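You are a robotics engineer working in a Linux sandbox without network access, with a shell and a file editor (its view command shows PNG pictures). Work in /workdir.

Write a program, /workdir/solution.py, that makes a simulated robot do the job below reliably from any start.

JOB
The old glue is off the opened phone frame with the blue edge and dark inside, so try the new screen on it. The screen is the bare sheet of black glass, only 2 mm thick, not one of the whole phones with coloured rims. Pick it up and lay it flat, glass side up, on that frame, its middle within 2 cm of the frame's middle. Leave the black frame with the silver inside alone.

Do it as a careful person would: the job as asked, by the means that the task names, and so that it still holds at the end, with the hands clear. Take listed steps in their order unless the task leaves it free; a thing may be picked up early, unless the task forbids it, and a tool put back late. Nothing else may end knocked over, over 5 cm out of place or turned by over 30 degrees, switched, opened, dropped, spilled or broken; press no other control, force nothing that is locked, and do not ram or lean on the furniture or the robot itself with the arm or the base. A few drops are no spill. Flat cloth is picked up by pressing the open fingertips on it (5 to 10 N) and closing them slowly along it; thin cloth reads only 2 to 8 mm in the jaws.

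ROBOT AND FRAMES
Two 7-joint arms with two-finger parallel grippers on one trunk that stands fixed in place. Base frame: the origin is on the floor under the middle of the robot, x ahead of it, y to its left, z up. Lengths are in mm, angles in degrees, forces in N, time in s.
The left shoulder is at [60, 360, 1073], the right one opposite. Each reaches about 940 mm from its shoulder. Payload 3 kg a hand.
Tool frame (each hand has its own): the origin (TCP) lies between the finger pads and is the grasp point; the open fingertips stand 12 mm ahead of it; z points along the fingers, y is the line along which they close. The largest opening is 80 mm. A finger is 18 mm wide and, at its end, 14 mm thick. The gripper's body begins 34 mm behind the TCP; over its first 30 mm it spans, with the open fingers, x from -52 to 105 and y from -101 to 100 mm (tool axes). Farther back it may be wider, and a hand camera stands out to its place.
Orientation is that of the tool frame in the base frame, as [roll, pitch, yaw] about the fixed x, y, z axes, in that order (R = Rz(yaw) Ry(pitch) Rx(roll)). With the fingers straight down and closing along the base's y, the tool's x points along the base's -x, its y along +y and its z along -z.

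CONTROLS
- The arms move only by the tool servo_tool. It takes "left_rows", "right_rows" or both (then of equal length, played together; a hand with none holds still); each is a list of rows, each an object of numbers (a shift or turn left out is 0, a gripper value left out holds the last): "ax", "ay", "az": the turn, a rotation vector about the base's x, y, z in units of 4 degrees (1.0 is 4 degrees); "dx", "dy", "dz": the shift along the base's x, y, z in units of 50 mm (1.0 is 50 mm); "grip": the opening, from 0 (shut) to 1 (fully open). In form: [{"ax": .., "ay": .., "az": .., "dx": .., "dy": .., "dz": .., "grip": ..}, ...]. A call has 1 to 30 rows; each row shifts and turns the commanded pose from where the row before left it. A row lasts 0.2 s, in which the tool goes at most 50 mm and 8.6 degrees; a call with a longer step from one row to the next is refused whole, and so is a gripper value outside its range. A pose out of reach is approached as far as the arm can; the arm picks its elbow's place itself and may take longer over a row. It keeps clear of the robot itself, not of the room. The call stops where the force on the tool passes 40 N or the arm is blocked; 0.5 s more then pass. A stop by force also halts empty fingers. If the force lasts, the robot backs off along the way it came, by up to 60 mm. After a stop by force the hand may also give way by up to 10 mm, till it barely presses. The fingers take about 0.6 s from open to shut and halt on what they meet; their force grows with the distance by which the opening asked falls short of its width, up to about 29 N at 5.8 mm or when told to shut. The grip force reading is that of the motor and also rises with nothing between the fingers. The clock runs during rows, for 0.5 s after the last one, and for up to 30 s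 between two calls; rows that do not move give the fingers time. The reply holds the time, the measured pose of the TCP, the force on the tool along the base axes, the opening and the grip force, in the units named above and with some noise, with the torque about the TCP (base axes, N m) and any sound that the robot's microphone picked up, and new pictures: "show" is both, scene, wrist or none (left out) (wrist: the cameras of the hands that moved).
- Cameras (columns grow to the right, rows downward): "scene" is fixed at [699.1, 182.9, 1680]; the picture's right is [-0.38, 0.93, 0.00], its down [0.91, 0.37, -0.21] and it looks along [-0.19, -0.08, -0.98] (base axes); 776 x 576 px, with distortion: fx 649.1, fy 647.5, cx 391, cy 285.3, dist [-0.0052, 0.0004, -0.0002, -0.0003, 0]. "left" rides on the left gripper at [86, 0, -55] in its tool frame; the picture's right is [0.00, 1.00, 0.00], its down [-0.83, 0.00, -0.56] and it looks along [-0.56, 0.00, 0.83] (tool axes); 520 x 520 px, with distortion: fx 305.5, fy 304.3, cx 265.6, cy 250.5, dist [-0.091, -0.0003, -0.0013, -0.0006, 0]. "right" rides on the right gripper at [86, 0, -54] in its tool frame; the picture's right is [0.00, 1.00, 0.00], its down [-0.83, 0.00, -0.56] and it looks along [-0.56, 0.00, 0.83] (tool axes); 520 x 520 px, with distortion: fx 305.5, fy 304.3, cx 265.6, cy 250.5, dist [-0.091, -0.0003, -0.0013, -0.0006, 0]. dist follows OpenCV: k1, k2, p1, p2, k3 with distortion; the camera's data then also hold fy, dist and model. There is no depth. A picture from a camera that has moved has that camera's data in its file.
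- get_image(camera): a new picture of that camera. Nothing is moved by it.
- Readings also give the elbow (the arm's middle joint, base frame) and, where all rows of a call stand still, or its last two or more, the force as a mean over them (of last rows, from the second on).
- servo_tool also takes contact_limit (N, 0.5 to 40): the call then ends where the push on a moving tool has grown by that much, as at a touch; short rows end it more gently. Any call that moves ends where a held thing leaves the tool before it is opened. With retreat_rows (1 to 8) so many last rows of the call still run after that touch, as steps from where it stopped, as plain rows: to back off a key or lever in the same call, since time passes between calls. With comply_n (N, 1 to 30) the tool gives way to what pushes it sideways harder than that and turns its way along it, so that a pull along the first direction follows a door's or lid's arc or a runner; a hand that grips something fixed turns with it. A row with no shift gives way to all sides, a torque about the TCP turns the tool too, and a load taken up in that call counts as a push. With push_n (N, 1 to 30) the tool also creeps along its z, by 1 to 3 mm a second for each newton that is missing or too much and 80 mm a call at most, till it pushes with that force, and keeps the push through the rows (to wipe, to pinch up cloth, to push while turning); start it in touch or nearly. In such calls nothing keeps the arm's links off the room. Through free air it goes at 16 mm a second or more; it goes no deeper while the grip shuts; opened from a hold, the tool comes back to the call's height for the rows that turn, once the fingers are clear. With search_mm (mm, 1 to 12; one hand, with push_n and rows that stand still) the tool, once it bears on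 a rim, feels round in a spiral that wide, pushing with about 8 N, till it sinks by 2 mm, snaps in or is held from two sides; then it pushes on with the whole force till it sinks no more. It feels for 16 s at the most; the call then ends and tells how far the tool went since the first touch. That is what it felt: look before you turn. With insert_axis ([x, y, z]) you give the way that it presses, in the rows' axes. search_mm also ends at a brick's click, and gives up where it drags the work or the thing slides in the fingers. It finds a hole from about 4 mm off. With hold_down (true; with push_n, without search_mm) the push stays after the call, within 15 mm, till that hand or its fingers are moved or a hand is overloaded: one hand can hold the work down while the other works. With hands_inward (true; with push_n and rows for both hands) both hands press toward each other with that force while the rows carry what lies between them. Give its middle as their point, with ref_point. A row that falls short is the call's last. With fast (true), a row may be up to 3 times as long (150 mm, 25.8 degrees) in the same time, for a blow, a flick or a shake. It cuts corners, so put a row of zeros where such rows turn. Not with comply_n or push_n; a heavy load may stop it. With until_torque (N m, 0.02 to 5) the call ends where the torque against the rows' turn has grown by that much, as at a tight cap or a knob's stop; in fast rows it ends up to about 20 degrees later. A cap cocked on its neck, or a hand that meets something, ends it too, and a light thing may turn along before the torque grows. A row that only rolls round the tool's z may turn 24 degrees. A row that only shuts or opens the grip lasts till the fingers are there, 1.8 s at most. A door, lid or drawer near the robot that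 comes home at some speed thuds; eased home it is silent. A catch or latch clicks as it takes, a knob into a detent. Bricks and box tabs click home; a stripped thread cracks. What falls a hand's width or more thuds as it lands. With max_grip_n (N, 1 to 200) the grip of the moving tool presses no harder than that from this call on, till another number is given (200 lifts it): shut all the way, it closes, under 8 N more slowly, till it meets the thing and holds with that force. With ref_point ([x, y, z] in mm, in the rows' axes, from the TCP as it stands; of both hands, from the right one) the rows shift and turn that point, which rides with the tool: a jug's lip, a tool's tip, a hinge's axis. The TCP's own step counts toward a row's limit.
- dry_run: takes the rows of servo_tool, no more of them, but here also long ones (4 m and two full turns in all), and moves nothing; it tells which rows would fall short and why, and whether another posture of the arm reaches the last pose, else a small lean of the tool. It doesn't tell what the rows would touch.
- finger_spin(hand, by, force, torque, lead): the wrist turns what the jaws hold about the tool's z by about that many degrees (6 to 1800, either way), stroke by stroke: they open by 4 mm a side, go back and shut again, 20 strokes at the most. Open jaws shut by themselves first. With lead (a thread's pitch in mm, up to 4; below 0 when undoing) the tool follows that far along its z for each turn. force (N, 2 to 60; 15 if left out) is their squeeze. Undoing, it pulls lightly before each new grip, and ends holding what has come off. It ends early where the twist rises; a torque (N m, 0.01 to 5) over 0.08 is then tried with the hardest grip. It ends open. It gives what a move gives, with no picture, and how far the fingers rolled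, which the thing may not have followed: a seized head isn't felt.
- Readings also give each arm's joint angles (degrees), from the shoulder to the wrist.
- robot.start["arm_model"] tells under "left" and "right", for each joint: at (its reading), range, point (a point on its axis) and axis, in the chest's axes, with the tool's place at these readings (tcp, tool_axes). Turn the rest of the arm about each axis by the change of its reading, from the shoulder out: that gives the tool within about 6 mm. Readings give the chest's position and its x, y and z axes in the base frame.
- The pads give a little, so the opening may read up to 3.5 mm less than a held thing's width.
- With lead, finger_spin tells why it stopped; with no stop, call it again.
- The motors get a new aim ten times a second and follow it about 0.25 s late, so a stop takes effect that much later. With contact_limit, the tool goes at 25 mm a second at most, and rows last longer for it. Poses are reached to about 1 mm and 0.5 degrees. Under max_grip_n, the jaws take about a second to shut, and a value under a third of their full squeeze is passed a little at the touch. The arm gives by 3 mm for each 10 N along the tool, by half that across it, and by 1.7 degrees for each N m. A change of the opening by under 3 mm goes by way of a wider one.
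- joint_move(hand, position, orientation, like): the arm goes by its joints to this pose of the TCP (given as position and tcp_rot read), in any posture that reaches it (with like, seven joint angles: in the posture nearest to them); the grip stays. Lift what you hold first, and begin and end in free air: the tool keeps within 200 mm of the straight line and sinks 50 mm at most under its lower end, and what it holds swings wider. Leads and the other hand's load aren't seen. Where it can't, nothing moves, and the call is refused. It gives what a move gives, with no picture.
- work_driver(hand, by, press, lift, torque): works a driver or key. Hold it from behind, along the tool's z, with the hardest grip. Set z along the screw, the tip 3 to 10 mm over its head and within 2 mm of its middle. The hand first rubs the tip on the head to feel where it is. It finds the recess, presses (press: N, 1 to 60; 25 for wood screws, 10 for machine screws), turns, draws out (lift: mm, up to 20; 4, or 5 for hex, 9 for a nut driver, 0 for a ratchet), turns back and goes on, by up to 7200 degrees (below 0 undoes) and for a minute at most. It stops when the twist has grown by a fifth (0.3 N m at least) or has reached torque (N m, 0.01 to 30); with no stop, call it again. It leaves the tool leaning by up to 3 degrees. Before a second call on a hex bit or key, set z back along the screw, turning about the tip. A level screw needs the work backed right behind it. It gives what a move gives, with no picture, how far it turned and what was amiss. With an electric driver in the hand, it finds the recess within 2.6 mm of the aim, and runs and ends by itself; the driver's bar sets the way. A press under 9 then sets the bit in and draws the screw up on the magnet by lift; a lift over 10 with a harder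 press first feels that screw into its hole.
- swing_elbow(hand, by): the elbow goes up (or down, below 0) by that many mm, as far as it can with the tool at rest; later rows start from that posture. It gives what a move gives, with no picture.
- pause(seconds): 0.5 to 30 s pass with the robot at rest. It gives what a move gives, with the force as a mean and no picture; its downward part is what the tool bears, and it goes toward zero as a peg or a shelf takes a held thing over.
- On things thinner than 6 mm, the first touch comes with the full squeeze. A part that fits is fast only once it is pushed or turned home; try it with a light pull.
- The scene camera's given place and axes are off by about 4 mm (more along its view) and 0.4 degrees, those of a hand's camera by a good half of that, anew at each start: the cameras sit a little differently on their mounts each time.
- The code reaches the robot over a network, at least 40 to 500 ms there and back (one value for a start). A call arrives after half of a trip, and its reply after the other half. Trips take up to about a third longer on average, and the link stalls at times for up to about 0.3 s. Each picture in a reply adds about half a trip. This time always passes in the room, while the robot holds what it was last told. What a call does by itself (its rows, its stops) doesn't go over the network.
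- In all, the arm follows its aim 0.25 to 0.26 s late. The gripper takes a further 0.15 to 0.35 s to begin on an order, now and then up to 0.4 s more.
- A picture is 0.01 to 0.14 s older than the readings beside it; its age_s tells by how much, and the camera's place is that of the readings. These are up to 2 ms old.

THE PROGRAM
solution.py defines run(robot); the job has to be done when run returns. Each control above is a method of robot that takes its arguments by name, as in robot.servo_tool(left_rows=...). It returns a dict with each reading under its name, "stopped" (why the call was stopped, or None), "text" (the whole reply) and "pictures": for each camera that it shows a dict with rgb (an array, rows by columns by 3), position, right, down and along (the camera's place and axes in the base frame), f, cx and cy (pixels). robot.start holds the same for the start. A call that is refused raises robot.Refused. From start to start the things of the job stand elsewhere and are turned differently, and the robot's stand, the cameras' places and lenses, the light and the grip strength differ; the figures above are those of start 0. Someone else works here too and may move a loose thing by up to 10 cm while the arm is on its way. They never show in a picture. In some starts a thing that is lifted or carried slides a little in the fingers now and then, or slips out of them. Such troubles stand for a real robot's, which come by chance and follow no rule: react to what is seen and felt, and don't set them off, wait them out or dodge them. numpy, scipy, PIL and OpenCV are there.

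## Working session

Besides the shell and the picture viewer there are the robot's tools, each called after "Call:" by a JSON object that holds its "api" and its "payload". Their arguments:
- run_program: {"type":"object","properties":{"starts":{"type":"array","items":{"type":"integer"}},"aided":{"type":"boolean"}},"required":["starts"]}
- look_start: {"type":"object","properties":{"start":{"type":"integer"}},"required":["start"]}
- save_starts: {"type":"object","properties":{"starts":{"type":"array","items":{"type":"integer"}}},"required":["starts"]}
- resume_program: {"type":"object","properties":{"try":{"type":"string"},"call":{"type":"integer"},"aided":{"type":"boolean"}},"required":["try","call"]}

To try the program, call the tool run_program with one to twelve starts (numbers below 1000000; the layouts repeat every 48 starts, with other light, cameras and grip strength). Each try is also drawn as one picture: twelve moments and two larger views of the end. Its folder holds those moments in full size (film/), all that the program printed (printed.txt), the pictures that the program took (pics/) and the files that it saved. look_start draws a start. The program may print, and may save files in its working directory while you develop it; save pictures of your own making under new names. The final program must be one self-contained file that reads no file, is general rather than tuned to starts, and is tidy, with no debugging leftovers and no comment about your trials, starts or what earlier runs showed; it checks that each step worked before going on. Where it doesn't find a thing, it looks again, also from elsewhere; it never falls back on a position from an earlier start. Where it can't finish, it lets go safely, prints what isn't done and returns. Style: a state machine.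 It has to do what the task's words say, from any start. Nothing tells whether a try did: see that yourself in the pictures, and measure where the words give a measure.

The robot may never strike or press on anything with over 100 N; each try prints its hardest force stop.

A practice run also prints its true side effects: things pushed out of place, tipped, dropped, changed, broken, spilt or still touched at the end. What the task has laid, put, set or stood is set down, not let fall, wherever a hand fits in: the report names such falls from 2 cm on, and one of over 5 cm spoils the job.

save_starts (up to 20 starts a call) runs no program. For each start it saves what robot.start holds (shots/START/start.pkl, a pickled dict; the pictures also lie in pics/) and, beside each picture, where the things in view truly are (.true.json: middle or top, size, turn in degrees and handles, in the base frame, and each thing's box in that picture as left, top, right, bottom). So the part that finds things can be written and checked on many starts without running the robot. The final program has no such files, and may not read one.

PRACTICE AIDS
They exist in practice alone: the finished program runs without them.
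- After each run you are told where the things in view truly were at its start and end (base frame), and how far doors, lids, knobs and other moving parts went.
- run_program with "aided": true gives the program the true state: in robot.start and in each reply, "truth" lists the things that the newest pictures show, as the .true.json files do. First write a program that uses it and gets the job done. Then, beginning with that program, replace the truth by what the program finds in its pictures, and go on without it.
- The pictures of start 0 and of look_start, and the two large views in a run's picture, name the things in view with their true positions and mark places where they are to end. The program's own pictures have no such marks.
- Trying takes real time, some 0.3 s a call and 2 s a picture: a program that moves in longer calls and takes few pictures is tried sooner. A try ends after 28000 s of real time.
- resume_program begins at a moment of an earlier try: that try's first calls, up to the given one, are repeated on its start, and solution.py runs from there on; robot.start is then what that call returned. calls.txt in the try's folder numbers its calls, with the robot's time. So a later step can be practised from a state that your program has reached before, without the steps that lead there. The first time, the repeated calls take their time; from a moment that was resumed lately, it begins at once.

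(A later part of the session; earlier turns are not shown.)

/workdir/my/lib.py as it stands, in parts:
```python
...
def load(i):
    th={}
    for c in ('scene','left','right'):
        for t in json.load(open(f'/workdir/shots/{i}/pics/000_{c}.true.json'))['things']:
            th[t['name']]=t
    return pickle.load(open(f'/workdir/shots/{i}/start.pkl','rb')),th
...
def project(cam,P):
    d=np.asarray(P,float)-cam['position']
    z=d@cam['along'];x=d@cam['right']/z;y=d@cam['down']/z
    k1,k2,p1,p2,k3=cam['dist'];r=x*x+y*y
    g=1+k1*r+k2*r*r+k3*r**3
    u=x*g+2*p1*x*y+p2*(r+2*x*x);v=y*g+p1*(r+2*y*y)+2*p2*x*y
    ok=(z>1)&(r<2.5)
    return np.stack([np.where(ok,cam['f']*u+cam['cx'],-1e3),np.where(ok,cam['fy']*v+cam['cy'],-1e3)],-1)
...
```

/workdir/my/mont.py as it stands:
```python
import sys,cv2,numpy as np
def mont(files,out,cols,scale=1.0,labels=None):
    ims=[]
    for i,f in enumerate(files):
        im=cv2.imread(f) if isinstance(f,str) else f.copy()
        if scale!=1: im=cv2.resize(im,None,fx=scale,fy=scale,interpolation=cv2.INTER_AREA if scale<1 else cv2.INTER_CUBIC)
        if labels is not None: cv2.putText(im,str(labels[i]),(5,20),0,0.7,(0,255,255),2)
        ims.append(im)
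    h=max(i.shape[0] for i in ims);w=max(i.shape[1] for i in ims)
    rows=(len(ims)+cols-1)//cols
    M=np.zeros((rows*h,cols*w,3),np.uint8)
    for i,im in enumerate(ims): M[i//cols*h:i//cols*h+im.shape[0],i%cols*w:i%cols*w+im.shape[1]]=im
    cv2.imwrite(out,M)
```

View /workdir/my/a.png

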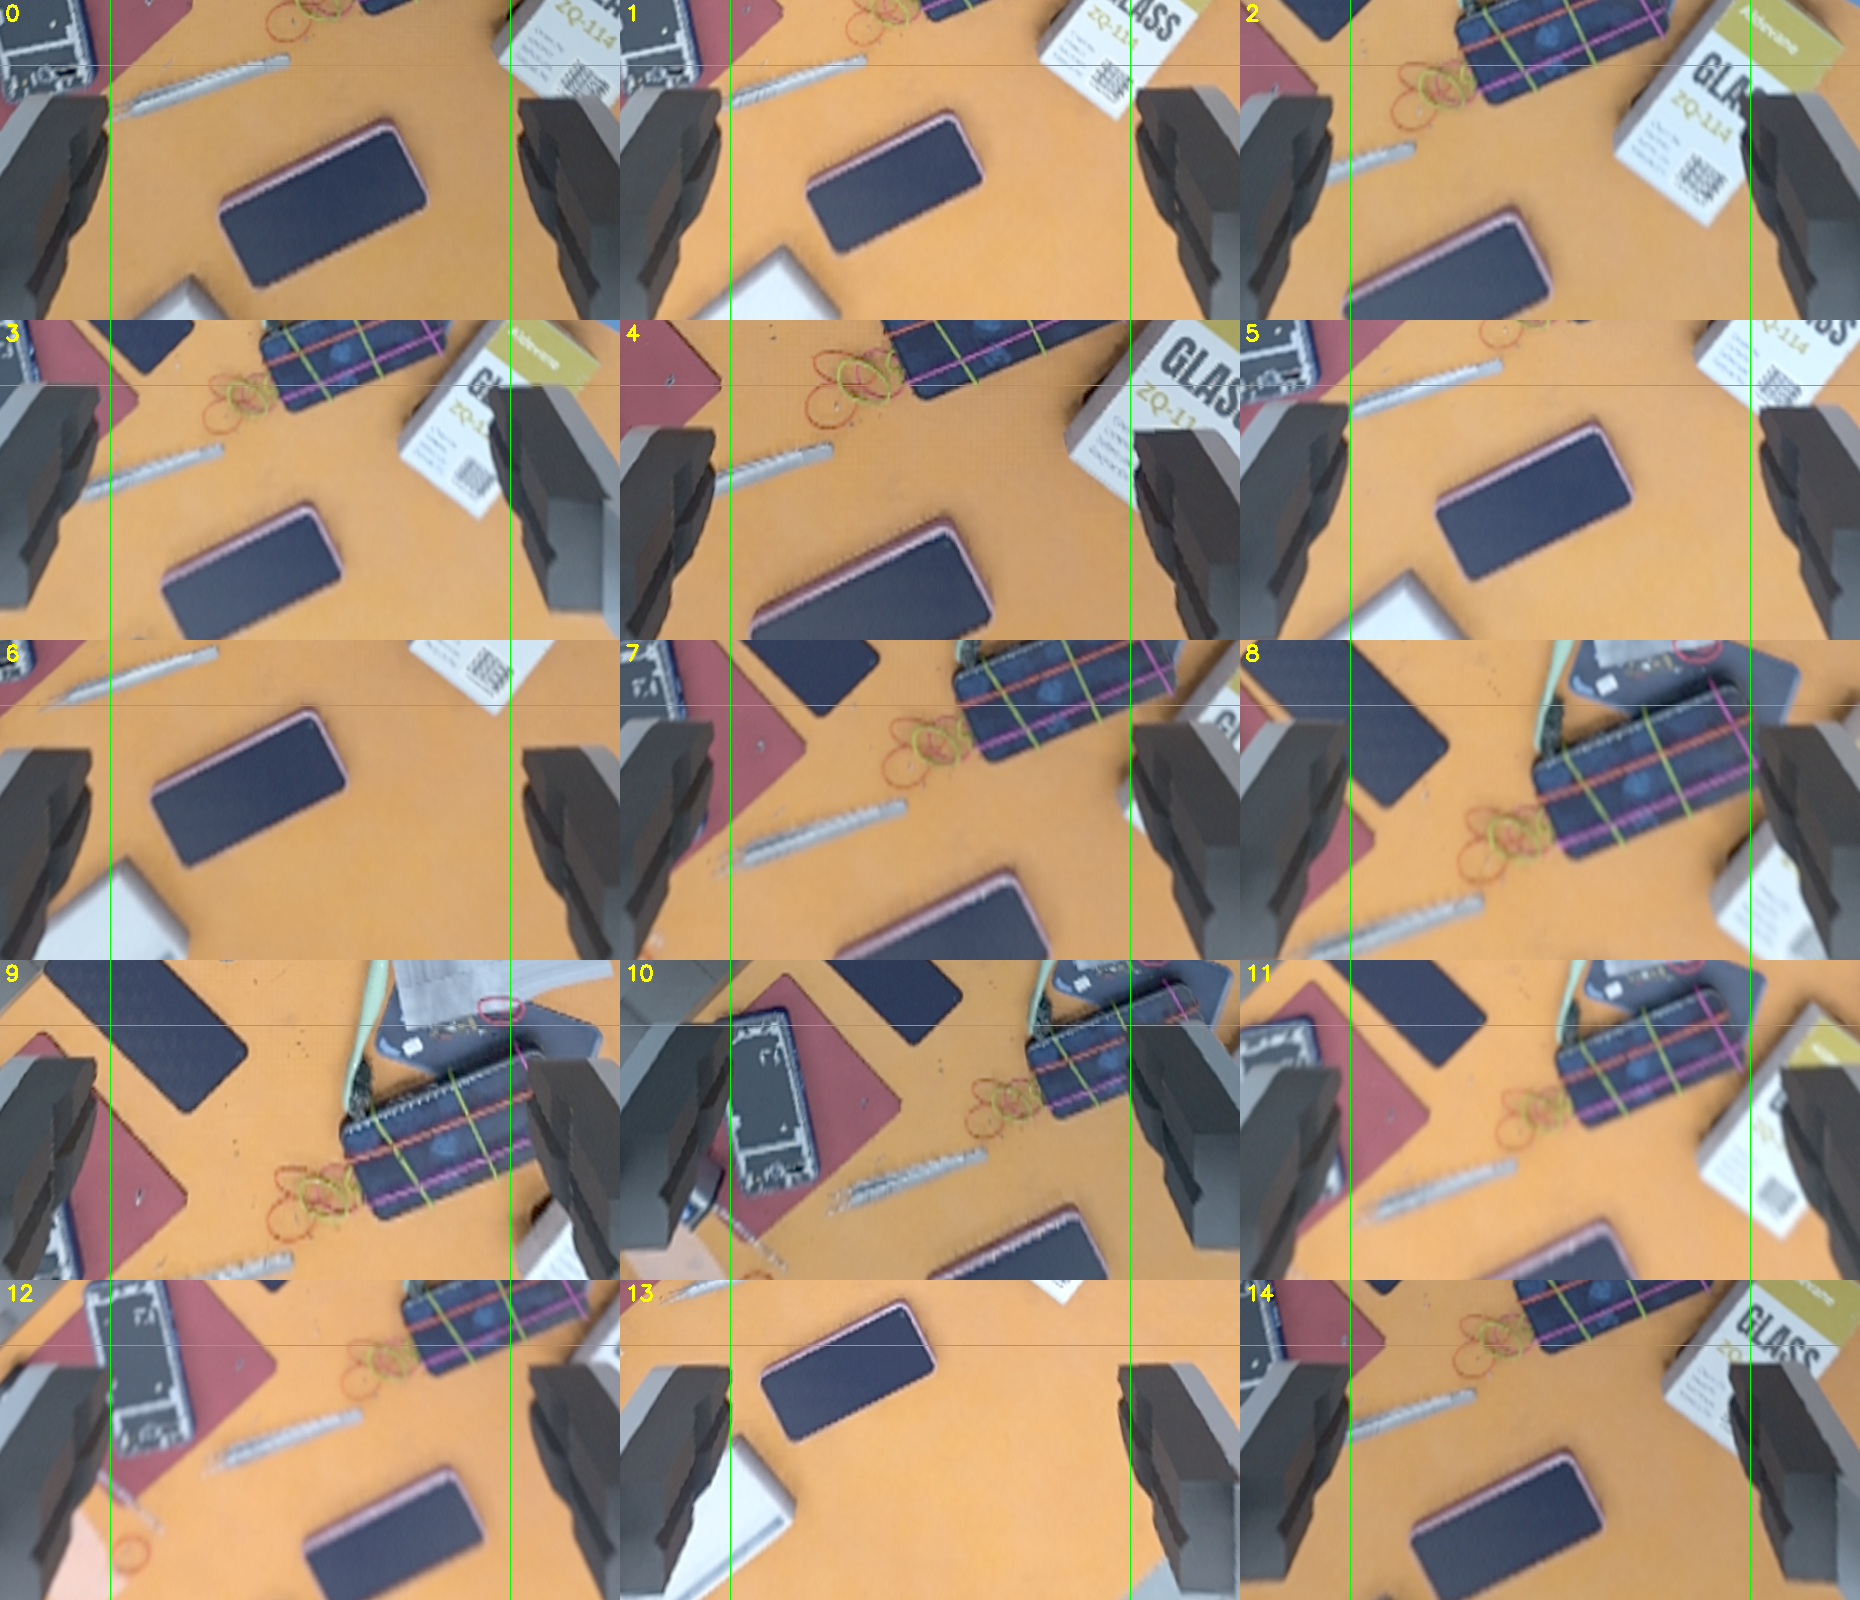

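```bash
cd /workdir; cat > my/fing2.py <<'E'
import sys; sys.path.insert(0,'my')
from mont import *; from lib import *
from scipy.spatial.transform import Rotation as Rot
from scipy import ndimage as ndi, optimize
import itertools
POLY=np.array([[-1.5,62],[3.2,56.5],[3.2,41.7],[-6,41.5],[-14,44.5]])
def pts():
    P=[];N=[]
    for a,b in zip(POLY[:-1],POLY[1:]):
        L=np.linalg.norm(b-a);d=(b-a)/L
        for t in np.arange(.7,L-.5,1.): P.append(a+d*t);N.append([-d[1],d[0]])
    P=np.array(P);N=np.array(N)
    P=np.r_[P,P*[1,-1]];N=np.r_[N,N*[1,-1]]
    return np.c_[P,np.full(len(P),12)],np.c_[N,np.zeros(len(P))]
P,N=pts()
T=[];al=[]
for i in range(60):
  d,th=load(i)
  for h in ('left',):
    cam=d['pictures'][h]
    R=Rot.from_euler('xyz',d[h+'_tcp_rot'],degrees=True).as_matrix(); p=np.array(d[h+'_position'])
    red=cv2.GaussianBlur(cam['rgb'][...,0].astype(np.float32),(0,0),0.7)
    def sc(t,w):
        t=np.atleast_2d(t)[:,None]
        v=[]
        for sg in (1,-1):
            uv=project(cam,p+(P+sg*w*N-t)@R.T); v.append(ndi.map_coordinates(red,[uv[...,1],uv[...,0]],order=1))
        return ((v[0]-v[1])).mean(1)
    G=np.array(list(itertools.product(np.arange(-7,7.1,1),repeat=3)))
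    t=G[np.argmax(sc(G,1.))]
    r=optimize.minimize(lambda t:-sc(t,.4)[0],t,method='Nelder-Mead',options=dict(initial_simplex=np.r_[[t],t+np.eye(3)*.5]))
    T.append(np.r_[r.x,-r.fun,R.T@(cam['position']-p)+r.x])
    s=10
    Y,X=np.meshgrid(np.arange(-90,90,1/s),np.arange(12,-42,-1/s))
    uv=project(cam,p+(np.stack([X,Y,np.full_like(X,12)],-1)-r.x)@R.T).astype(np.float32)
    al.append(cv2.remap(cam['rgb'],uv[...,0],uv[...,1],cv2.INTER_CUBIC)[:,:,::-1])
T=np.array(T);np.set_printoptions(precision=1,suppress=True);print(T[:14],T.mean(0),T.std(0),T.min(0),T.max(0),sep='\n')
im=(255*(np.mean(al,0)/255)**.6).astype(np.uint8).copy()
for q in P: cv2.circle(im,(int((q[1]+90)*10),int((12-q[0])*10)),1,(0,255,0),-1)
cv2.imwrite('my/a.png',im)
import glob,re
E
python3 my/fing2.py; python3 - <<'E'
import json,numpy as np
from scipy.spatial.transform import Rotation as Rot
for f,p,r in (('001',[610.9, 182.4, 942.4],[-180.0, 0.1, -134.6]),('003',[609.1, 185.5, 806.7],[-179.9, -0.1, -134.9]),('022',[726.9, 119.0, 802.7],[179.9, 0.1, -167.9]),('025',[727.8, 119.1, 903.7],[179.9, 0.1, -167.9])):
    c=json.load(open(f'/workdir/runs/005_start1/pics/{f}_left.json'));R=Rot.from_euler('xyz',r,degrees=True).as_matrix()
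    print(np.round(R.T@(np.array(c['position'])-p),2),np.round(R.T@c['along'],4),np.round(R.T@c['right'],4),c['age_s'])
E
```

```text
[[  2.   -0.8  -1.2  35.3  87.4   0.2 -56.3]
 [ -0.9   0.4  -0.3  44.6  83.9  -0.2 -55.4]
 [  1.8   2.9  -1.5  38.3  88.1   2.5 -56.5]
 [  0.3   3.1  -5.2  34.5  86.8   3.2 -59.8]
 [  2.3   1.1   0.5  44.5  87.1   1.  -54.5]
 [ -0.8  -0.9  -0.9  45.   84.1  -0.3 -56.1]
 [ -0.5   0.7   2.5  52.   84.2   0.6 -52.6]
 [  2.7   1.4   0.9  25.5  87.2   1.5 -54.4]
 [  4.7  -0.6   0.4  19.1  89.4  -0.4 -54.7]
 [ -2.8  -0.5   2.6  27.4  83.3   0.1 -52.5]
 [  3.9   0.   -1.3  19.9  89.9  -1.  -56.2]
 [ -1.6  -1.8   3.2  31.3  83.3  -1.  -51.9]
 [ -5.2  -0.4   2.7  33.7  79.9   0.4 -52.4]
 [  3.7   1.3  -4.8  63.7  89.8   2.  -59.7]]
[  1.1  -0.   -0.9  37.6  86.6   0.1 -56. ]
[ 2.7  1.5  2.7 11.4  2.8  1.4  2.7]
[ -6.7  -3.3  -6.8  16.   79.7  -3.2 -62. ]
[  7.2   3.2   6.2  63.7  92.    3.3 -48.9]
[ 85.61  -0.96 -55.25] [-5.617e-01 -1.000e-04  8.274e-01] [-6.e-04  1.e+00 -3.e-04] 0.027
[ 85.52  -1.22 -55.05] [-0.5629  0.0012  0.8266] [ 1.0e-04  1.0e+00 -1.2e-03] 0.044
[ 85.04  -0.57 -54.95] [-5.623e-01  6.000e-04  8.270e-01] [ 6.000e-04  9.999e-01 -4.000e-04] 0.024
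[ 85.    -0.89 -55.05] [-5.624e-01  3.000e-04  8.269e-01] [-0.e+00  1.e+00 -4.e-04] 0.045
```

View /workdir/my/a.png

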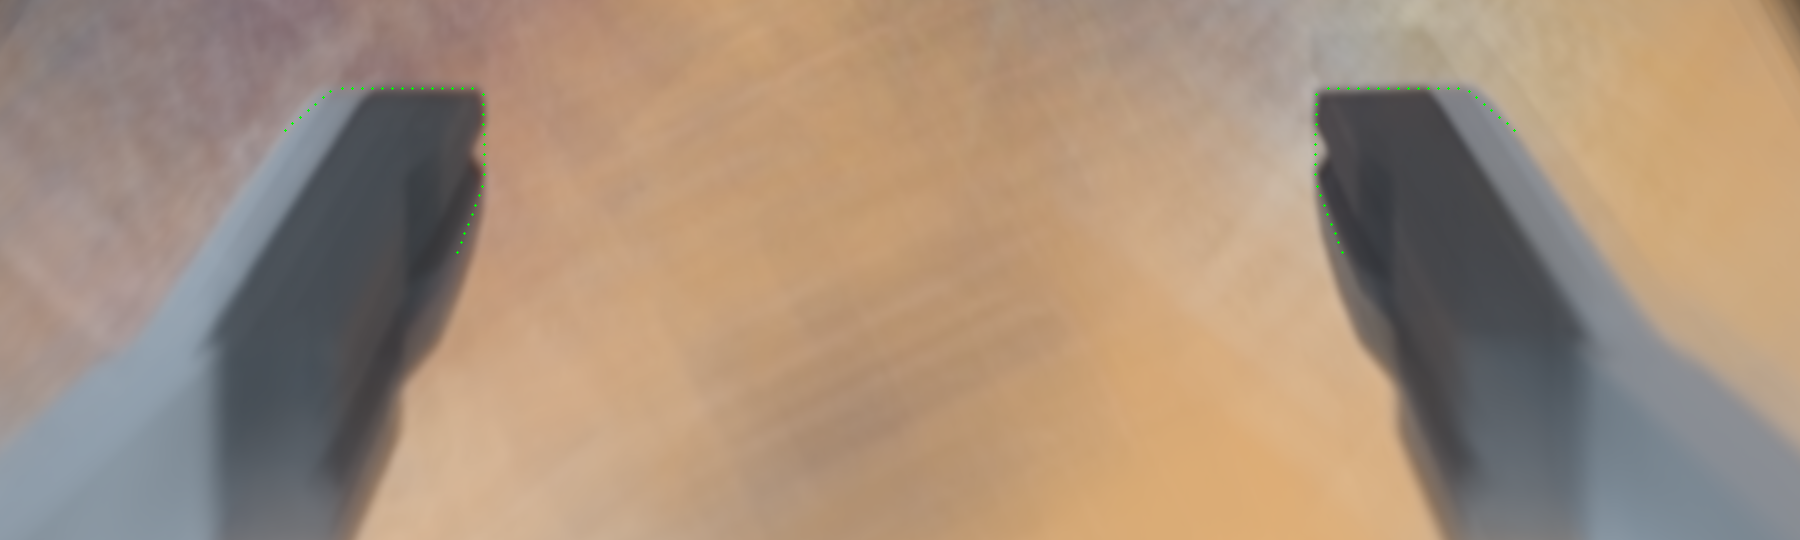

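```bash
cd /workdir; cat > my/fing3.py <<'E'
import sys; sys.path.insert(0,'my')
from mont import *; from lib import *
from scipy.spatial.transform import Rotation as Rot
from scipy import ndimage as ndi, optimize
import itertools
np.set_printoptions(precision=1,suppress=True)
C=np.array([86.6,0,-56.])
APP=np.array([[-22,76.2],[-2.5,62],[3,57.5],[3,41.7],[-9,41.7],[-22.3,46],[-31,49.8],[-41.5,54.5]])
k=np.r_[(C[0]-8)/(C[0]-APP[:2,0]),[.96,.96],40/APP[4:,1]]
POLY=C+(np.c_[APP,np.full(len(APP),12)]-C)*k[:,None]
def pts(POLY):
    P=[];N=[]
    for a,b in zip(POLY[:-1],POLY[1:]):
        for t in np.linspace(.08,.92,8):
            q=a+(b-a)*t;n=np.cross(q-C,b-a);P.append(q);N.append(n/np.linalg.norm(n))
    P=np.array(P);N=np.array(N)
    return np.r_[P,P*[1,-1,1]],np.r_[N,N*[1,-1,1]]
D=[load(i)[0] for i in range(60)]
def score(d,red,P,N,t,w):
    cam=d['pictures']['left'];R=Rot.from_euler('xyz',d['left_tcp_rot'],degrees=True).as_matrix(); p=np.array(d['left_position'])
    t=np.atleast_2d(t)[:,None];v=[]
    for sg in (1,-1):
        uv=project(cam,p+(P+sg*w*N-t)@R.T); v.append(ndi.map_coordinates(red,[uv[...,1],uv[...,0]],order=1))
    return np.tanh((v[0]-v[1])/60).mean(1)
reds=[cv2.GaussianBlur(d['pictures']['left']['rgb'][...,0].astype(np.float32),(0,0),0.7) for d in D]
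G=np.array(list(itertools.product(np.arange(-9,9.1,1.5),np.arange(-6,6.1,1),np.arange(-9,9.1,1.5))))
for it in range(3):
    P,N=pts(POLY);T=[]
    for d,red in zip(D,reds):
        t=G[np.argmax(score(d,red,P,N,G,1.))]
        r=optimize.minimize(lambda t:-score(d,red,P,N,t,.35)[0],t,method='Nelder-Mead',options=dict(initial_simplex=np.r_[[t],t+np.eye(3)*.5],xatol=.02))
        T.append(np.r_[r.x,-r.fun*10])
    T=np.array(T);print(T.mean(0),T.std(0),T.min(0),T.max(0))
    def f(x):
        P,N=pts(POLY+np.c_[x.reshape(-1,2),np.zeros(len(POLY))])
        return -np.mean([score(d,red,P,N,t[:3],.35)[0] for d,red,t in zip(D,reds,T)])+1e-3*x@x
    x=optimize.minimize(f,np.zeros(2*len(POLY)),method='L-BFGS-B',options=dict(eps=.02,maxiter=15)).x
    POLY=POLY+np.c_[x.reshape(-1,2),np.zeros(len(POLY))]-T.mean(0)[:3]*[1,0,1]
print(POLY.round(1).tolist());print(T[:14]);print(np.corrcoef(T[:,:3].T))
E
python3 my/fing3.py
```

```text
[ 0.4 -0.2 -1.6  5.6] [2.3 1.7 2.8 1.4] [-4.5 -4.8 -8.4  2.4] [7.3 3.4 3.3 7.9]
[-0.1 -0.2  0.1  6.3] [2.3 1.6 2.7 1.5] [-4.7 -4.2 -7.   2.9] [7.1 3.4 4.8 8.7]
[ 0.1 -0.2 -0.1  6.3] [2.4 1.6 2.7 1.5] [-4.6 -4.2 -7.   2.9] [7.2 3.4 4.8 8.7]
[[7.3, 55.1, -5.2], [6.9, 55.2, 5.6], [5.9, 55.7, 10.9], [6.0, 40.1, 10.9], [-7.7, 40.2, 10.8], [-7.6, 39.4, 4.7], [-4.4, 39.2, 0.2], [-6.9, 38.9, -4.5]]
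[[ 1.3 -0.6  0.4  6.9]
 [-1.3  0.2  1.3  7.5]
 [ 1.4  2.6  0.1  6.6]
 [-0.7  3.3 -3.   6.2]
 [ 2.   1.   1.8  7.1]
 [-1.3 -0.6  0.6  7.5]
 [-0.8  0.6  3.7  8.2]
 [-2.8  1.4  1.9  5.1]
 [-1.1 -0.6  0.6  4.2]
 [-2.3 -0.3  3.6  4.3]
 [-1.8  0.1 -2.3  3.2]
 [-2.3 -2.2  4.8  5.8]
 [-4.6 -0.9  3.2  5.5]
 [ 3.4  1.1 -3.3  8.7]]
[[ 1.   0.  -0.7]
 [ 0.   1.  -0.2]
 [-0.7 -0.2  1. ]]
```

```bash
cd /workdir; mkdir -p src; cat > src/a_vision.py <<'E'
"""Lay the new phone screen on the opened frame with the blue edge.

A state machine finds both things, slides the screen to a free spot if the fingers have no room
beside it, pinches it by its long edges, carries it low to the frame, sets it down and checks it.
Lengths are in mm and angles in degrees, in the base frame unless said otherwise.
"""
import itertools
from collections import namedtuple

import cv2
import numpy as np
from scipy import ndimage, optimize
from scipy.spatial.transform import Rotation

# "edge" tells how far under the top face the outermost part of the side begins and ends.
Shape = namedtuple("Shape", "length width corner thickness edge")
SCREEN = Shape(158.0, 71.0, 6.5, 2.0, (0.0, 2.0))
FRAME = Shape(162.0, 75.0, 9.0, 9.0, (2.0, 7.0))
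MAT_THICKNESS = 2.0

FULL_OPENING = 80.0
TIP_AHEAD = 12.0
FINGER_WIDTH = 18.0
FINGER_THICKNESS = 15.0
# Outline of an open finger as its hand's camera sees it, in the tool frame.
FINGER_OUTLINE = np.array([[7.3, 55.1, -5.2], [6.9, 55.2, 5.6], [5.9, 55.7, 10.9], [6.0, 40.1, 10.9],
                           [-7.7, 40.2, 10.8], [-7.6, 39.4, 4.7], [-4.4, 39.2, 0.2], [-6.9, 38.9, -4.5]])
FINGERS_DOWN = np.diag([-1.0, 1.0, -1.0])
UP = np.array([0.0, 0.0, 1.0])

# How far a fit may stray from its guess: height in mm, tilt in degrees.
LEVEL_KNOWN = (0.05, 0.02)
LEVEL_FREE = (15.0, 0.02)
MAY_LEAN = (6.0, 3.0)


# ---------------------------------------------------------------- geometry

def turned(heading):
    return Rotation.from_euler("z", heading, degrees=True).as_matrix()


def half_turn(angle):
    """The angle brought into -90..90, for things that look the same from both ends."""
    return (angle + 90.0) % 180.0 - 90.0


class Slab:
    """A flat thing with round corners: the middle of its top face and its axes (x along it, z up)."""

    def __init__(self, shape, middle, axes):
        self.shape, self.middle, self.axes = shape, np.array(middle, float), axes
        self.seen = 0.0      # share of the outline that was in sight
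        self.support = 0.0   # share of the outline that lay on an edge in the picture

    @property
    def heading(self):
        return np.degrees(np.arctan2(self.axes[1, 0], self.axes[0, 0]))

    @property
    def tilt(self):
        return np.degrees(np.arccos(min(1.0, self.axes[2, 2])))

    def world(self, points):
        return self.middle + points @ self.axes.T

    def local(self, points):
        return (points - self.middle) @ self.axes

    def level(self, height):
        return Slab(self.shape, [*self.middle[:2], height], turned(self.heading))

    def moved(self, step):
        turn = Rotation.from_rotvec(step[3:], degrees=True).as_matrix()
        return Slab(self.shape, self.world(step[:3]), self.axes @ turn)

    def distance_to(self, other):
        return np.linalg.norm((other.middle - self.middle)[:2])

    def angle_to(self, other):
        return abs(half_turn(other.heading - self.heading))

    def outside(self, points):
        """How far points lie outside the outline; negative inside."""
        length, width, corner = self.shape[:3]
        over = np.abs(self.local(points)[..., :2]) - [length / 2 - corner, width / 2 - corner]
        return np.linalg.norm(np.maximum(over, 0), axis=-1) + np.minimum(over.max(-1), 0) - corner

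    def covers(self, points, eye, margin):
        """Which points lie in line with this slab, seen from the eye."""
        rays = points - eye
        share = ((self.middle - eye) @ self.axes[:, 2]) / (rays @ self.axes[:, 2])
        return self.outside(eye + rays * share[..., None]) < margin

    def outline(self, eye):
        """Points of the silhouette seen from the eye and their outward normals, in the slab's axes."""
        length, width, corner = self.shape[:3]
        a, b = length / 2 - corner, width / 2 - corner
        quarter = [(x, width / 2, 0, 1) for x in np.linspace(2, a - 1, 18)]
        quarter += [(length / 2, y, 1, 0) for y in np.linspace(2, b - 1, 9)]
        quarter += [(a + corner * np.cos(t), b + corner * np.sin(t), np.cos(t), np.sin(t))
                    for t in np.radians([30, 60])]
        rows = np.concatenate([np.array(quarter) * [sx, sy, sx, sy] for sx in (1, -1) for sy in (1, -1)])
        points, normals = np.pad(rows[:, :2], ((0, 0), (0, 1))), np.pad(rows[:, 2:], ((0, 0), (0, 1)))
        side_shows = np.sum((self.local(eye) - points) * normals, axis=1) > 0
        points[:, 2] = -np.where(side_shows, self.shape.edge[1], self.shape.edge[0])
        return points, normals


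def lattice(half_x, half_y, cell):
    """Points of a flat grid round the origin; rows run along x, columns along y."""
    xs, ys = (np.arange(-int(half / cell), int(half / cell) + 1) * cell for half in (half_x, half_y))
    x, y = np.meshgrid(xs, ys, indexing="ij")
    return np.stack([x, y, np.zeros_like(x)], -1).astype(float)


# ---------------------------------------------------------------- pictures

class View:
    """A picture with its camera. A hand's view also knows the tool's pose and opening."""

    def __init__(self, picture, tool=None):
        self.picture, self.tool = picture, tool
        self.rgb = np.asarray(picture["rgb"], np.float32)
        self.axes = np.array([picture[name] for name in ("right", "down", "along")], float)
        self.remount(np.zeros(3))

    def remount(self, error):
        """Place the camera, given how far it sits off its mount (tool frame)."""
        self.eye = np.array(self.picture["position"], float)
        self.clear = np.ones(self.rgb.shape[:2], np.uint8)
        if self.tool is not None:
            self.eye += self.tool.axes @ error
            self._hide_gripper()

    def _hide_gripper(self):
        inner = self.tool.opening / 2
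        pad = [(x, inner + y, z) for x in (-9, 9) for y in (-2, 17) for z in (-8, 13)]
        link = [(x, inner + y, z) for x in (-12, 12) for y, z in ((0, -6), (17, -6), (4, -36), (32, -36))]
        parts = [np.array(part) * [1, side, 1] for part in (pad, link) for side in (1, -1)]
        parts += [np.array([(x, y + dy, -34) for x in (30, -40) for dy in (0, 11)]) for y in range(-60, 60, 10)]
        for part in parts:
            pixels, ahead = self.project(self.tool.position + part @ self.tool.axes.T)
            if ahead.sum() > 2:
                cv2.fillConvexPoly(self.clear, cv2.convexHull(np.round(pixels[ahead]).astype(np.int32)), 0)

    def project(self, points):
        """Pixels of points, and whether each lies where the lens model holds."""
        cam = self.picture
        seen = (points - self.eye) @ self.axes.T
        depth = np.maximum(seen[..., 2], 1.0)
        x, y = np.clip(seen[..., 0] / depth, -5, 5), np.clip(seen[..., 1] / depth, -5, 5)
        k1, k2, p1, p2, k3 = cam.get("dist", np.zeros(5))
        r2 = x * x + y * y
        gain = 1 + r2 * (k1 + r2 * (k2 + r2 * k3))
        u = x * gain + 2 * p1 * x * y + p2 * (r2 + 2 * x * x)
        v = y * gain + 2 * p2 * x * y + p1 * (r2 + 2 * y * y)
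        pixels = np.stack([cam["f"] * u + cam["cx"], cam.get("fy", cam["f"]) * v + cam["cy"]], -1)
        return pixels, (seen[..., 2] > 1) & (r2 < 3)

    def sample(self, points):
        """Colours at a two-dimensional array of points, and whether each is in sight."""
        pixels, ahead = self.project(points)
        pixels = pixels.astype(np.float32)
        rgb = cv2.remap(self.rgb, pixels, None, cv2.INTER_LINEAR, borderMode=cv2.BORDER_REPLICATE)
        return rgb, ahead & (cv2.remap(self.clear, pixels, None, cv2.INTER_NEAREST) > 0)

    def pixel_size(self, points):
        return np.maximum((points - self.eye) @ self.axes[2], 1.0) / self.picture["f"]


def warmth(rgb):
    """Well above zero on the orange bench and the red mat, below it on glass, frames and the robot."""
    return (rgb[..., 0] - rgb[..., 2]) / (rgb[..., 0] + rgb[..., 2] + 20.0)


def is_warm(rgb):
    return warmth(rgb) > 0.06


def workspace(height, cell):
    """A level grid over all that the arms may reach in front of the robot."""
    return lattice(520, 900, cell) + [600.0, 0.0, height]


def bench_height(pairs, heights):
    """The height of the level plane on which the pairs of views agree best."""
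    def agreement(height):
        grid, total = workspace(height, 5.0), 0.0
        for pair in pairs:
            (one, in_one), (two, in_two) = (view.sample(grid) for view in pair)
            both = ndimage.binary_erosion(in_one & in_two, iterations=4)
            if both.sum() > 400:
                one, two = (warmth(rgb) - cv2.GaussianBlur(warmth(rgb), (0, 0), 6) for rgb in (one, two))
                total += np.corrcoef(one[both], two[both])[0, 1]
        return total
    return float(max(heights, key=agreement))


def mount_error(views):
    """How far a hand's camera sits off its stated place, from where its open fingers show."""
    tool = views[0].tool
    eye = (np.array(views[0].picture["position"]) - tool.position) @ tool.axes
    starts, runs = FINGER_OUTLINE[:-1, None], np.diff(FINGER_OUTLINE, axis=0)[:, None]
    points = starts + runs * np.linspace(0.08, 0.92, 8)[:, None]
    normals = np.cross(points - eye, runs)
    normals /= np.linalg.norm(normals, axis=-1, keepdims=True)
    points, normals = (np.concatenate([a, a * [1, -1, 1]]).reshape(-1, 3) for a in (points, normals))

    def contrast(errors, width):
        total = 0.0
        for view in views:
            origin = view.tool.position + view.eye - np.array(view.picture["position"])
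            beside, on = (view.sample(origin + (points + side * normals - errors[:, None]) @ view.tool.axes.T)[0]
                          for side in (width, -width))
            total = total + np.tanh((beside[..., 0] - on[..., 0]) / 60).mean(1)
        return total

    best = np.zeros(3)
    for count, step, width in ((9, 1.2, 1.0), (4, 0.5, 0.45), (3, 0.15, 0.4)):
        errors = best + step * np.array(list(itertools.product(range(-count, count + 1), repeat=3)))
        best = errors[np.argmax(contrast(errors, width))]
    return best


# ---------------------------------------------------------------- finding things

def cross_sections(view, slab, offsets):
    """Colours across the slab's outline, one row for each outline point, and which rows are in sight."""
    points, normals = slab.outline(view.eye)
    rgb, in_sight = view.sample(slab.world(points[:, None] + offsets[:, None] * normals[:, None]))
    return rgb, in_sight.all(1)


def find_edges(view, slab, reach, ignore):
    """For each outline point: the offset of the best edge within reach, whether in sight, whether found."""
    step = 0.2
    blur = max(0.3, 0.8 * float(view.pixel_size(slab.middle)))
    offsets = np.arange(-reach - 2 * blur, reach + 2 * blur, step)
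    rgb, in_sight = cross_sections(view, slab, offsets)
    if ignore is not None:
        in_sight &= ~ignore.covers(slab.world(slab.outline(view.eye)[0]), view.eye, 1.5)
    change = ndimage.gaussian_filter1d(rgb, blur / step, axis=1, order=1, mode="nearest") * blur / step
    strength = change[..., 0] - change[..., 2]
    if slab.shape is SCREEN:
        strength = np.maximum(strength, 0.6 * change.mean(-1))
    best = np.argmax(strength * np.exp(-0.5 * (offsets / reach) ** 2), axis=1)
    rows = np.arange(len(best))
    for _ in range(4):
        best = np.clip(best, 1, len(offsets) - 2)
        best += np.argmax([strength[rows, best + k] for k in (-1, 0, 1)], axis=0) - 1
    found = in_sight & (strength[rows, best] > 2.5) & (np.abs(offsets[best]) <= reach)
    return offsets[best], in_sight, found


def fit(view, guess, slack, reach=8.0, ignore=None):
    """Move a slab onto the edges in a picture, leaving out what lies in line with the slab to ignore."""
    spread = np.array([30.0, 30.0, slack[0], slack[1], slack[1], 15.0])
    finest = max(1.5, 2 * float(view.pixel_size(guess.middle)))
    step, slab = np.zeros(6), guess.moved(np.zeros(6))
    for share in (1.0, 0.7, 0.4, 0.0):
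        points, normals = slab.outline(view.eye)
        now = max(finest, share * reach)
        offsets, in_sight, found = find_edges(view, slab, now, ignore)
        slab.seen, slab.support = in_sight.mean(), 0.0
        if found.sum() < 8:
            break
        points, normals = points[found], normals[found]
        edges = slab.world(points + offsets[found, None] * normals)
        noise = 0.15 + 0.35 * view.pixel_size(edges)

        def misses(trial):
            moved = guess.moved(trial)
            eye, rays = moved.local(view.eye), (edges - view.eye) @ moved.axes
            hits = eye + rays * ((points[:, 2] - eye[2]) / rays[:, 2])[:, None]
            return np.sum((hits - points) * normals, axis=1) / noise

        for scale in (2.0 * now, now, 0.6 * now):
            weights = 0.4 / (1 + (misses(step) * noise / (0.5 * scale)) ** 2)
            step = optimize.least_squares(lambda s: np.r_[weights * misses(s), s / spread], step, method="lm").x
        slab = guess.moved(step)
        slab.seen, slab.support = in_sight.mean(), np.sum(np.abs(misses(step)) < 2.5) / len(found)
    return slab


def stamp(mask, pattern):
    """For each cell, the sum of the mask under the pattern laid with its middle on that cell."""
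    return cv2.filter2D(mask.astype(np.float32), -1, pattern.astype(np.float32), borderType=cv2.BORDER_CONSTANT)


def phone_shapes(view, shape, height, ignore=None):
    """Rough places of phone-sized patches that stand out from the bench and the mat."""
    cell = 3.0
    grid = workspace(height, cell)
    rgb, in_sight = view.sample(grid)
    inside = np.where(in_sight, np.where(is_warm(rgb), -2.0, 1.0), 0.0)
    around = np.where(in_sight, np.where(is_warm(rgb), 0.0, 1.0), 0.6)
    if ignore is not None:
        known = ignore.covers(grid, view.eye, 1.5)
        inside[known], around[known] = 0.7, 0.1
    patch = lattice(102, 102, cell)
    headings = np.arange(-90, 90, 4.0)
    scores = []
    for heading in headings:
        outside = Slab(shape, np.zeros(3), turned(heading)).outside(patch)
        core, ring = outside < -1, (outside > 2) & (outside < 11)
        scores.append(stamp(inside, core / core.sum()) - stamp(around, ring / ring.sum()))
    which, score = np.argmax(scores, axis=0), np.max(scores, axis=0)
    places = []
    while len(places) < 10 and score.max() > 0.4:
        at = np.unravel_index(np.argmax(score), score.shape)
        places.append(Slab(shape, grid[at], turned(headings[which[at]])))
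        score[places[-1].outside(grid) < 0] = 0
    return places


Looks = namedtuple("Looks", "dark lines ribs blue rim")


def looks(view, slab):
    """What tells the phone-sized things apart, or None if too little of the slab is in sight.

    dark: brightness of the darker part of its face against the surroundings; lines: share of the face
    with fine bright lines; ribs: brightness just inside the edge against that further in; blue: how
    much bluer the edge is than the face; rim: how much a pale or green rim stands out.
    """
    offsets = np.arange(-30, 7.1, 0.5)
    rgb, in_sight = cross_sections(view, slab, offsets)
    if in_sight.mean() < 0.4:
        return None
    rgb = ndimage.gaussian_filter1d(rgb[in_sight], 1.0, axis=1)

    def band(low, high):
        return rgb[:, (offsets >= low) & (offsets <= high)]

    face, visible = view.sample(slab.world(lattice(slab.shape.length / 2 - 5, slab.shape.width / 2 - 4, 1.0)))
    grey = cv2.GaussianBlur(face.mean(-1), (0, 0), 0.8)
    plain = cv2.morphologyEx(grey, cv2.MORPH_OPEN, np.ones((6, 6), np.uint8), borderType=cv2.BORDER_REPLICATE)
    plain = np.maximum(plain, ndimage.grey_opening(np.pad(grey, 7, mode="edge"), size=7)[7:-7, 7:-7])
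    edge, inner, outer = band(-3, 3), band(-7, -5).mean(1), band(5, 7).mean(1)
    pale = edge[..., 2].max(1) - np.maximum(inner[:, 2], outer[:, 2])
    green_axis = np.array([-0.45, 0.85, -0.35])
    green = (edge @ green_axis).max(1) - np.maximum(inner @ green_axis, outer @ green_axis)
    return Looks(
        dark=np.percentile(grey[visible], 10) / np.median(outer[:, 0] + 1),
        lines=np.mean(((grey - plain) / (plain + 20) > 0.3)[visible]),
        ribs=np.median((band(-10, -3.5).mean(-1).max(1) + 5) / (np.median(band(-30, -12).mean(-1), axis=1) + 5)),
        blue=np.median(np.median(warmth(band(-30, -12)), axis=1) - warmth(band(-3, 0)).min(1)),
        rim=max(np.median(pale), 2 * np.median(green)) / np.median(outer[:, 0] + 1))
E
cat > my/test1.py <<'E'
import sys,time; sys.path.insert(0,'my')
from lib import load
exec(open('src/a_vision.py').read())
Tool=namedtuple('Tool','position axes opening')
def views(d):
    v={'scene':View(d['pictures']['scene'])}
    for h in ('left','right'):
        v[h]=View(d['pictures'][h],Tool(np.array(d[h+'_position']),Rotation.from_euler('xyz',d[h+'_tcp_rot'],degrees=True).as_matrix(),d[h+'_opening']))
    return v
if __name__=='__main__':
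  import pickle
  rows=[];H=[]
  for i in range(60):
    d,th=load(i);v=views(d);t0=time.time()
    z=bench_height([(v['scene'],v['left']),(v['scene'],v['right']),(v['left'],v['right'])],np.arange(600,940,5.));H.append(z)
    f=np.array(th['blue phone frame screen seat']['top'])[:2]; s=np.array(th['new phone screen']['centre'])[:2]
    T={'screen':s,'frame':f,'green':f+[-384,380],'black':f+[176,-197],'band':f+[-50,327],'pink':f+[170,250]}
    for cam in ('scene','left'):
      for c in phone_shapes(v[cam],SCREEN,z+4):
        n=min(T,key=lambda k:np.linalg.norm(T[k]-c.middle[:2])); e=np.linalg.norm(T[n]-c.middle[:2])
        if e>35:n='other'
        for sh,nm,dz in((SCREEN,'S',2),(FRAME,'F',11)):
            q=fit(v[cam],Slab(sh,[*c.middle[:2],z+dz],c.axes),LEVEL_FREE);L=looks(v[cam],q)
            if L: rows.append((i,cam,nm,n,[np.linalg.norm(T.get(n,f)-q.middle[:2]),q.middle[2],q.seen,q.support,*L]))
  print(H,time.time()-t0);pickle.dump(rows,open('my/rows.pkl','wb'))
  np.set_printoptions(precision=2,suppress=True,linewidth=200)
  print('err z seen support',Looks._fields)
  for k in sorted({r[1:4] for r in rows}):
    A=np.array([r[4] for r in rows if r[1:4]==k]);print(*k,len(A),' | '.join('%.2f %.2f'%(a,b) if b<20 else '%.0f %.0f'%(a,b) for a,b in zip(A.min(0),A.max(0))))
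E
time python3 my/test1.py
```

```text
[780.0, 790.0, 785.0, 780.0, 785.0, 785.0, 785.0, 785.0, 785.0, 785.0, 780.0, 790.0, 780.0, 775.0, 780.0, 780.0, 790.0, 785.0, 780.0, 785.0, 785.0, 780.0, 790.0, 790.0, 785.0, 785.0, 780.0, 785.0, 780.0, 780.0, 780.0, 780.0, 780.0, 785.0, 785.0, 785.0, 785.0, 780.0, 780.0, 785.0, 790.0, 785.0, 785.0, 780.0, 780.0, 785.0, 785.0, 785.0, 790.0, 780.0, 780.0, 785.0, 785.0, 785.0, 780.0, 785.0, 785.0, 780.0, 785.0, 785.0] 3.87406587600708
err z seen support ('dark', 'lines', 'ribs', 'blue', 'rim')
left F band 24 2 25 | 773 788 | 1.00 1.00 | 0.67 0.83 | 0.26 0.37 | 0.01 0.15 | 0.99 1.23 | -0.18 -0.07 | -0.01 0.08
left F black 2 23 24 | 777 781 | 0.53 0.66 | 0.53 0.66 | 0.32 0.32 | 0.00 0.00 | 0.68 0.68 | -0.27 -0.19 | -0.01 -0.01
left F frame 32 0.68 7.22 | 785 796 | 0.57 1.00 | 0.54 1.00 | 0.42 0.49 | 0.01 0.12 | 1.44 2.48 | -0.03 0.11 | -0.14 -0.05
left F green 14 0.49 5.82 | 786 795 | 0.52 1.00 | 0.52 1.00 | 0.16 0.19 | 0.00 0.00 | 0.96 1.34 | -0.10 -0.01 | 0.10 0.34
left F other 180 131 835 | 763 830 | 0.48 1.00 | 0.16 0.89 | 0.22 1.49 | 0.00 0.06 | 0.55 1.20 | -0.25 0.01 | -0.03 0.12
left F pink 60 12 21 | 781 795 | 0.80 1.00 | 0.80 1.00 | 0.16 0.28 | 0.00 0.00 | 1.15 2.55 | -0.42 -0.28 | -0.02 0.11
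left F screen 59 2 43 | 739 797 | 0.66 1.00 | 0.43 0.84 | 0.14 0.19 | 0.00 0.02 | 0.99 1.96 | -0.31 -0.09 | -0.01 0.06
left S band 24 1.44 12.53 | 786 806 | 1.00 1.00 | 0.51 0.84 | 0.26 0.35 | 0.02 0.15 | 0.96 1.13 | -0.11 -0.02 | -0.01 0.08
left S black 2 48 50 | 813 814 | 0.47 0.60 | 0.47 0.60 | 0.28 0.29 | 0.00 0.00 | 0.74 0.76 | -0.22 -0.16 | -0.01 -0.01
left S frame 32 1 34 | 774 807 | 0.58 1.00 | 0.40 0.78 | 0.43 0.51 | 0.01 0.12 | 1.13 2.21 | -0.03 0.11 | -0.13 0.18
left S green 14 3.72 14.46 | 792 812 | 0.54 1.00 | 0.42 0.80 | 0.16 0.19 | 0.00 0.00 | 0.95 1.27 | -0.08 -0.01 | 0.10 0.33
left S other 181 132 815 | 775 812 | 0.52 1.00 | 0.07 0.65 | 0.21 1.21 | 0.00 0.06 | 0.55 1.22 | -0.23 0.01 | -0.03 0.10
left S pink 60 17 36 | 790 811 | 0.77 1.00 | 0.63 0.99 | 0.16 0.31 | 0.00 0.01 | 1.14 2.67 | -0.35 -0.23 | -0.03 0.09
left S screen 59 0.35 13.71 | 770 784 | 0.70 1.00 | 0.69 1.00 | 0.14 0.18 | 0.00 0.00 | 0.99 1.04 | -0.38 -0.09 | -0.00 0.06
scene F band 35 1.51 12.60 | 764 804 | 0.92 1.00 | 0.52 0.79 | 0.21 0.44 | 0.02 0.16 | 0.84 1.30 | -0.11 0.01 | -0.00 0.05
scene F black 38 10 46 | 727 771 | 0.61 1.00 | 0.45 1.00 | 0.30 0.41 | 0.00 0.01 | 0.69 1.00 | -0.11 -0.01 | -0.04 0.03
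scene F frame 60 2.17 14.73 | 779 803 | 1.00 1.00 | 1.00 1.00 | 0.45 0.59 | 0.11 0.15 | 2.48 2.98 | -0.01 0.05 | -0.11 0.35
scene F green 16 1.40 18.85 | 781 812 | 0.70 1.00 | 0.36 0.98 | 0.14 0.20 | 0.00 0.02 | 1.00 3.02 | -0.20 -0.02 | 0.00 0.27
scene F other 167 148 762 | 717 847 | 0.53 1.00 | 0.00 0.72 | 0.13 1.34 | 0.00 0.04 | 0.92 1.21 | -0.14 0.04 | -0.12 0.03
scene F pink 46 8 28 | 777 801 | 0.61 1.00 | 0.61 1.00 | 0.16 0.31 | 0.00 0.00 | 0.77 3.45 | -0.26 -0.07 | 0.05 0.45
scene F screen 60 2 21 | 722 803 | 1.00 1.00 | 0.55 1.00 | 0.12 0.27 | 0.00 0.00 | 0.97 2.07 | -0.38 -0.01 | -0.01 0.06
scene S band 35 2 28 | 784 836 | 0.91 1.00 | 0.41 0.83 | 0.22 0.49 | 0.02 0.16 | 0.85 1.38 | -0.08 0.01 | -0.00 0.05
scene S black 38 2 29 | 751 823 | 0.60 1.00 | 0.44 0.91 | 0.31 0.44 | 0.00 0.02 | 0.75 1.00 | -0.08 -0.01 | -0.05 0.04
scene S frame 60 0.39 18.63 | 801 824 | 1.00 1.00 | 0.66 1.00 | 0.46 0.60 | 0.11 0.15 | 2.28 2.88 | -0.00 0.05 | -0.03 0.43
scene S green 16 1 39 | 784 848 | 0.67 1.00 | 0.35 0.73 | 0.14 0.21 | 0.00 0.02 | 1.01 2.24 | -0.18 -0.01 | 0.00 0.24
scene S other 167 144 769 | 735 897 | 0.50 1.00 | 0.00 0.70 | 0.15 1.37 | 0.00 0.05 | 0.95 1.26 | -0.23 0.07 | -0.11 0.03
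scene S pink 46 9 36 | 783 820 | 0.59 1.00 | 0.58 1.00 | 0.16 0.34 | 0.00 0.00 | 0.77 1.20 | -0.21 -0.00 | 0.17 0.86
scene S screen 60 1.39 14.33 | 765 789 | 1.00 1.00 | 0.91 1.00 | 0.12 0.28 | 0.00 0.00 | 0.98 1.03 | -0.24 -0.01 | -0.00 0.06
real	5m10.054s
user	4m54.540s
sys	0m8.402s
```

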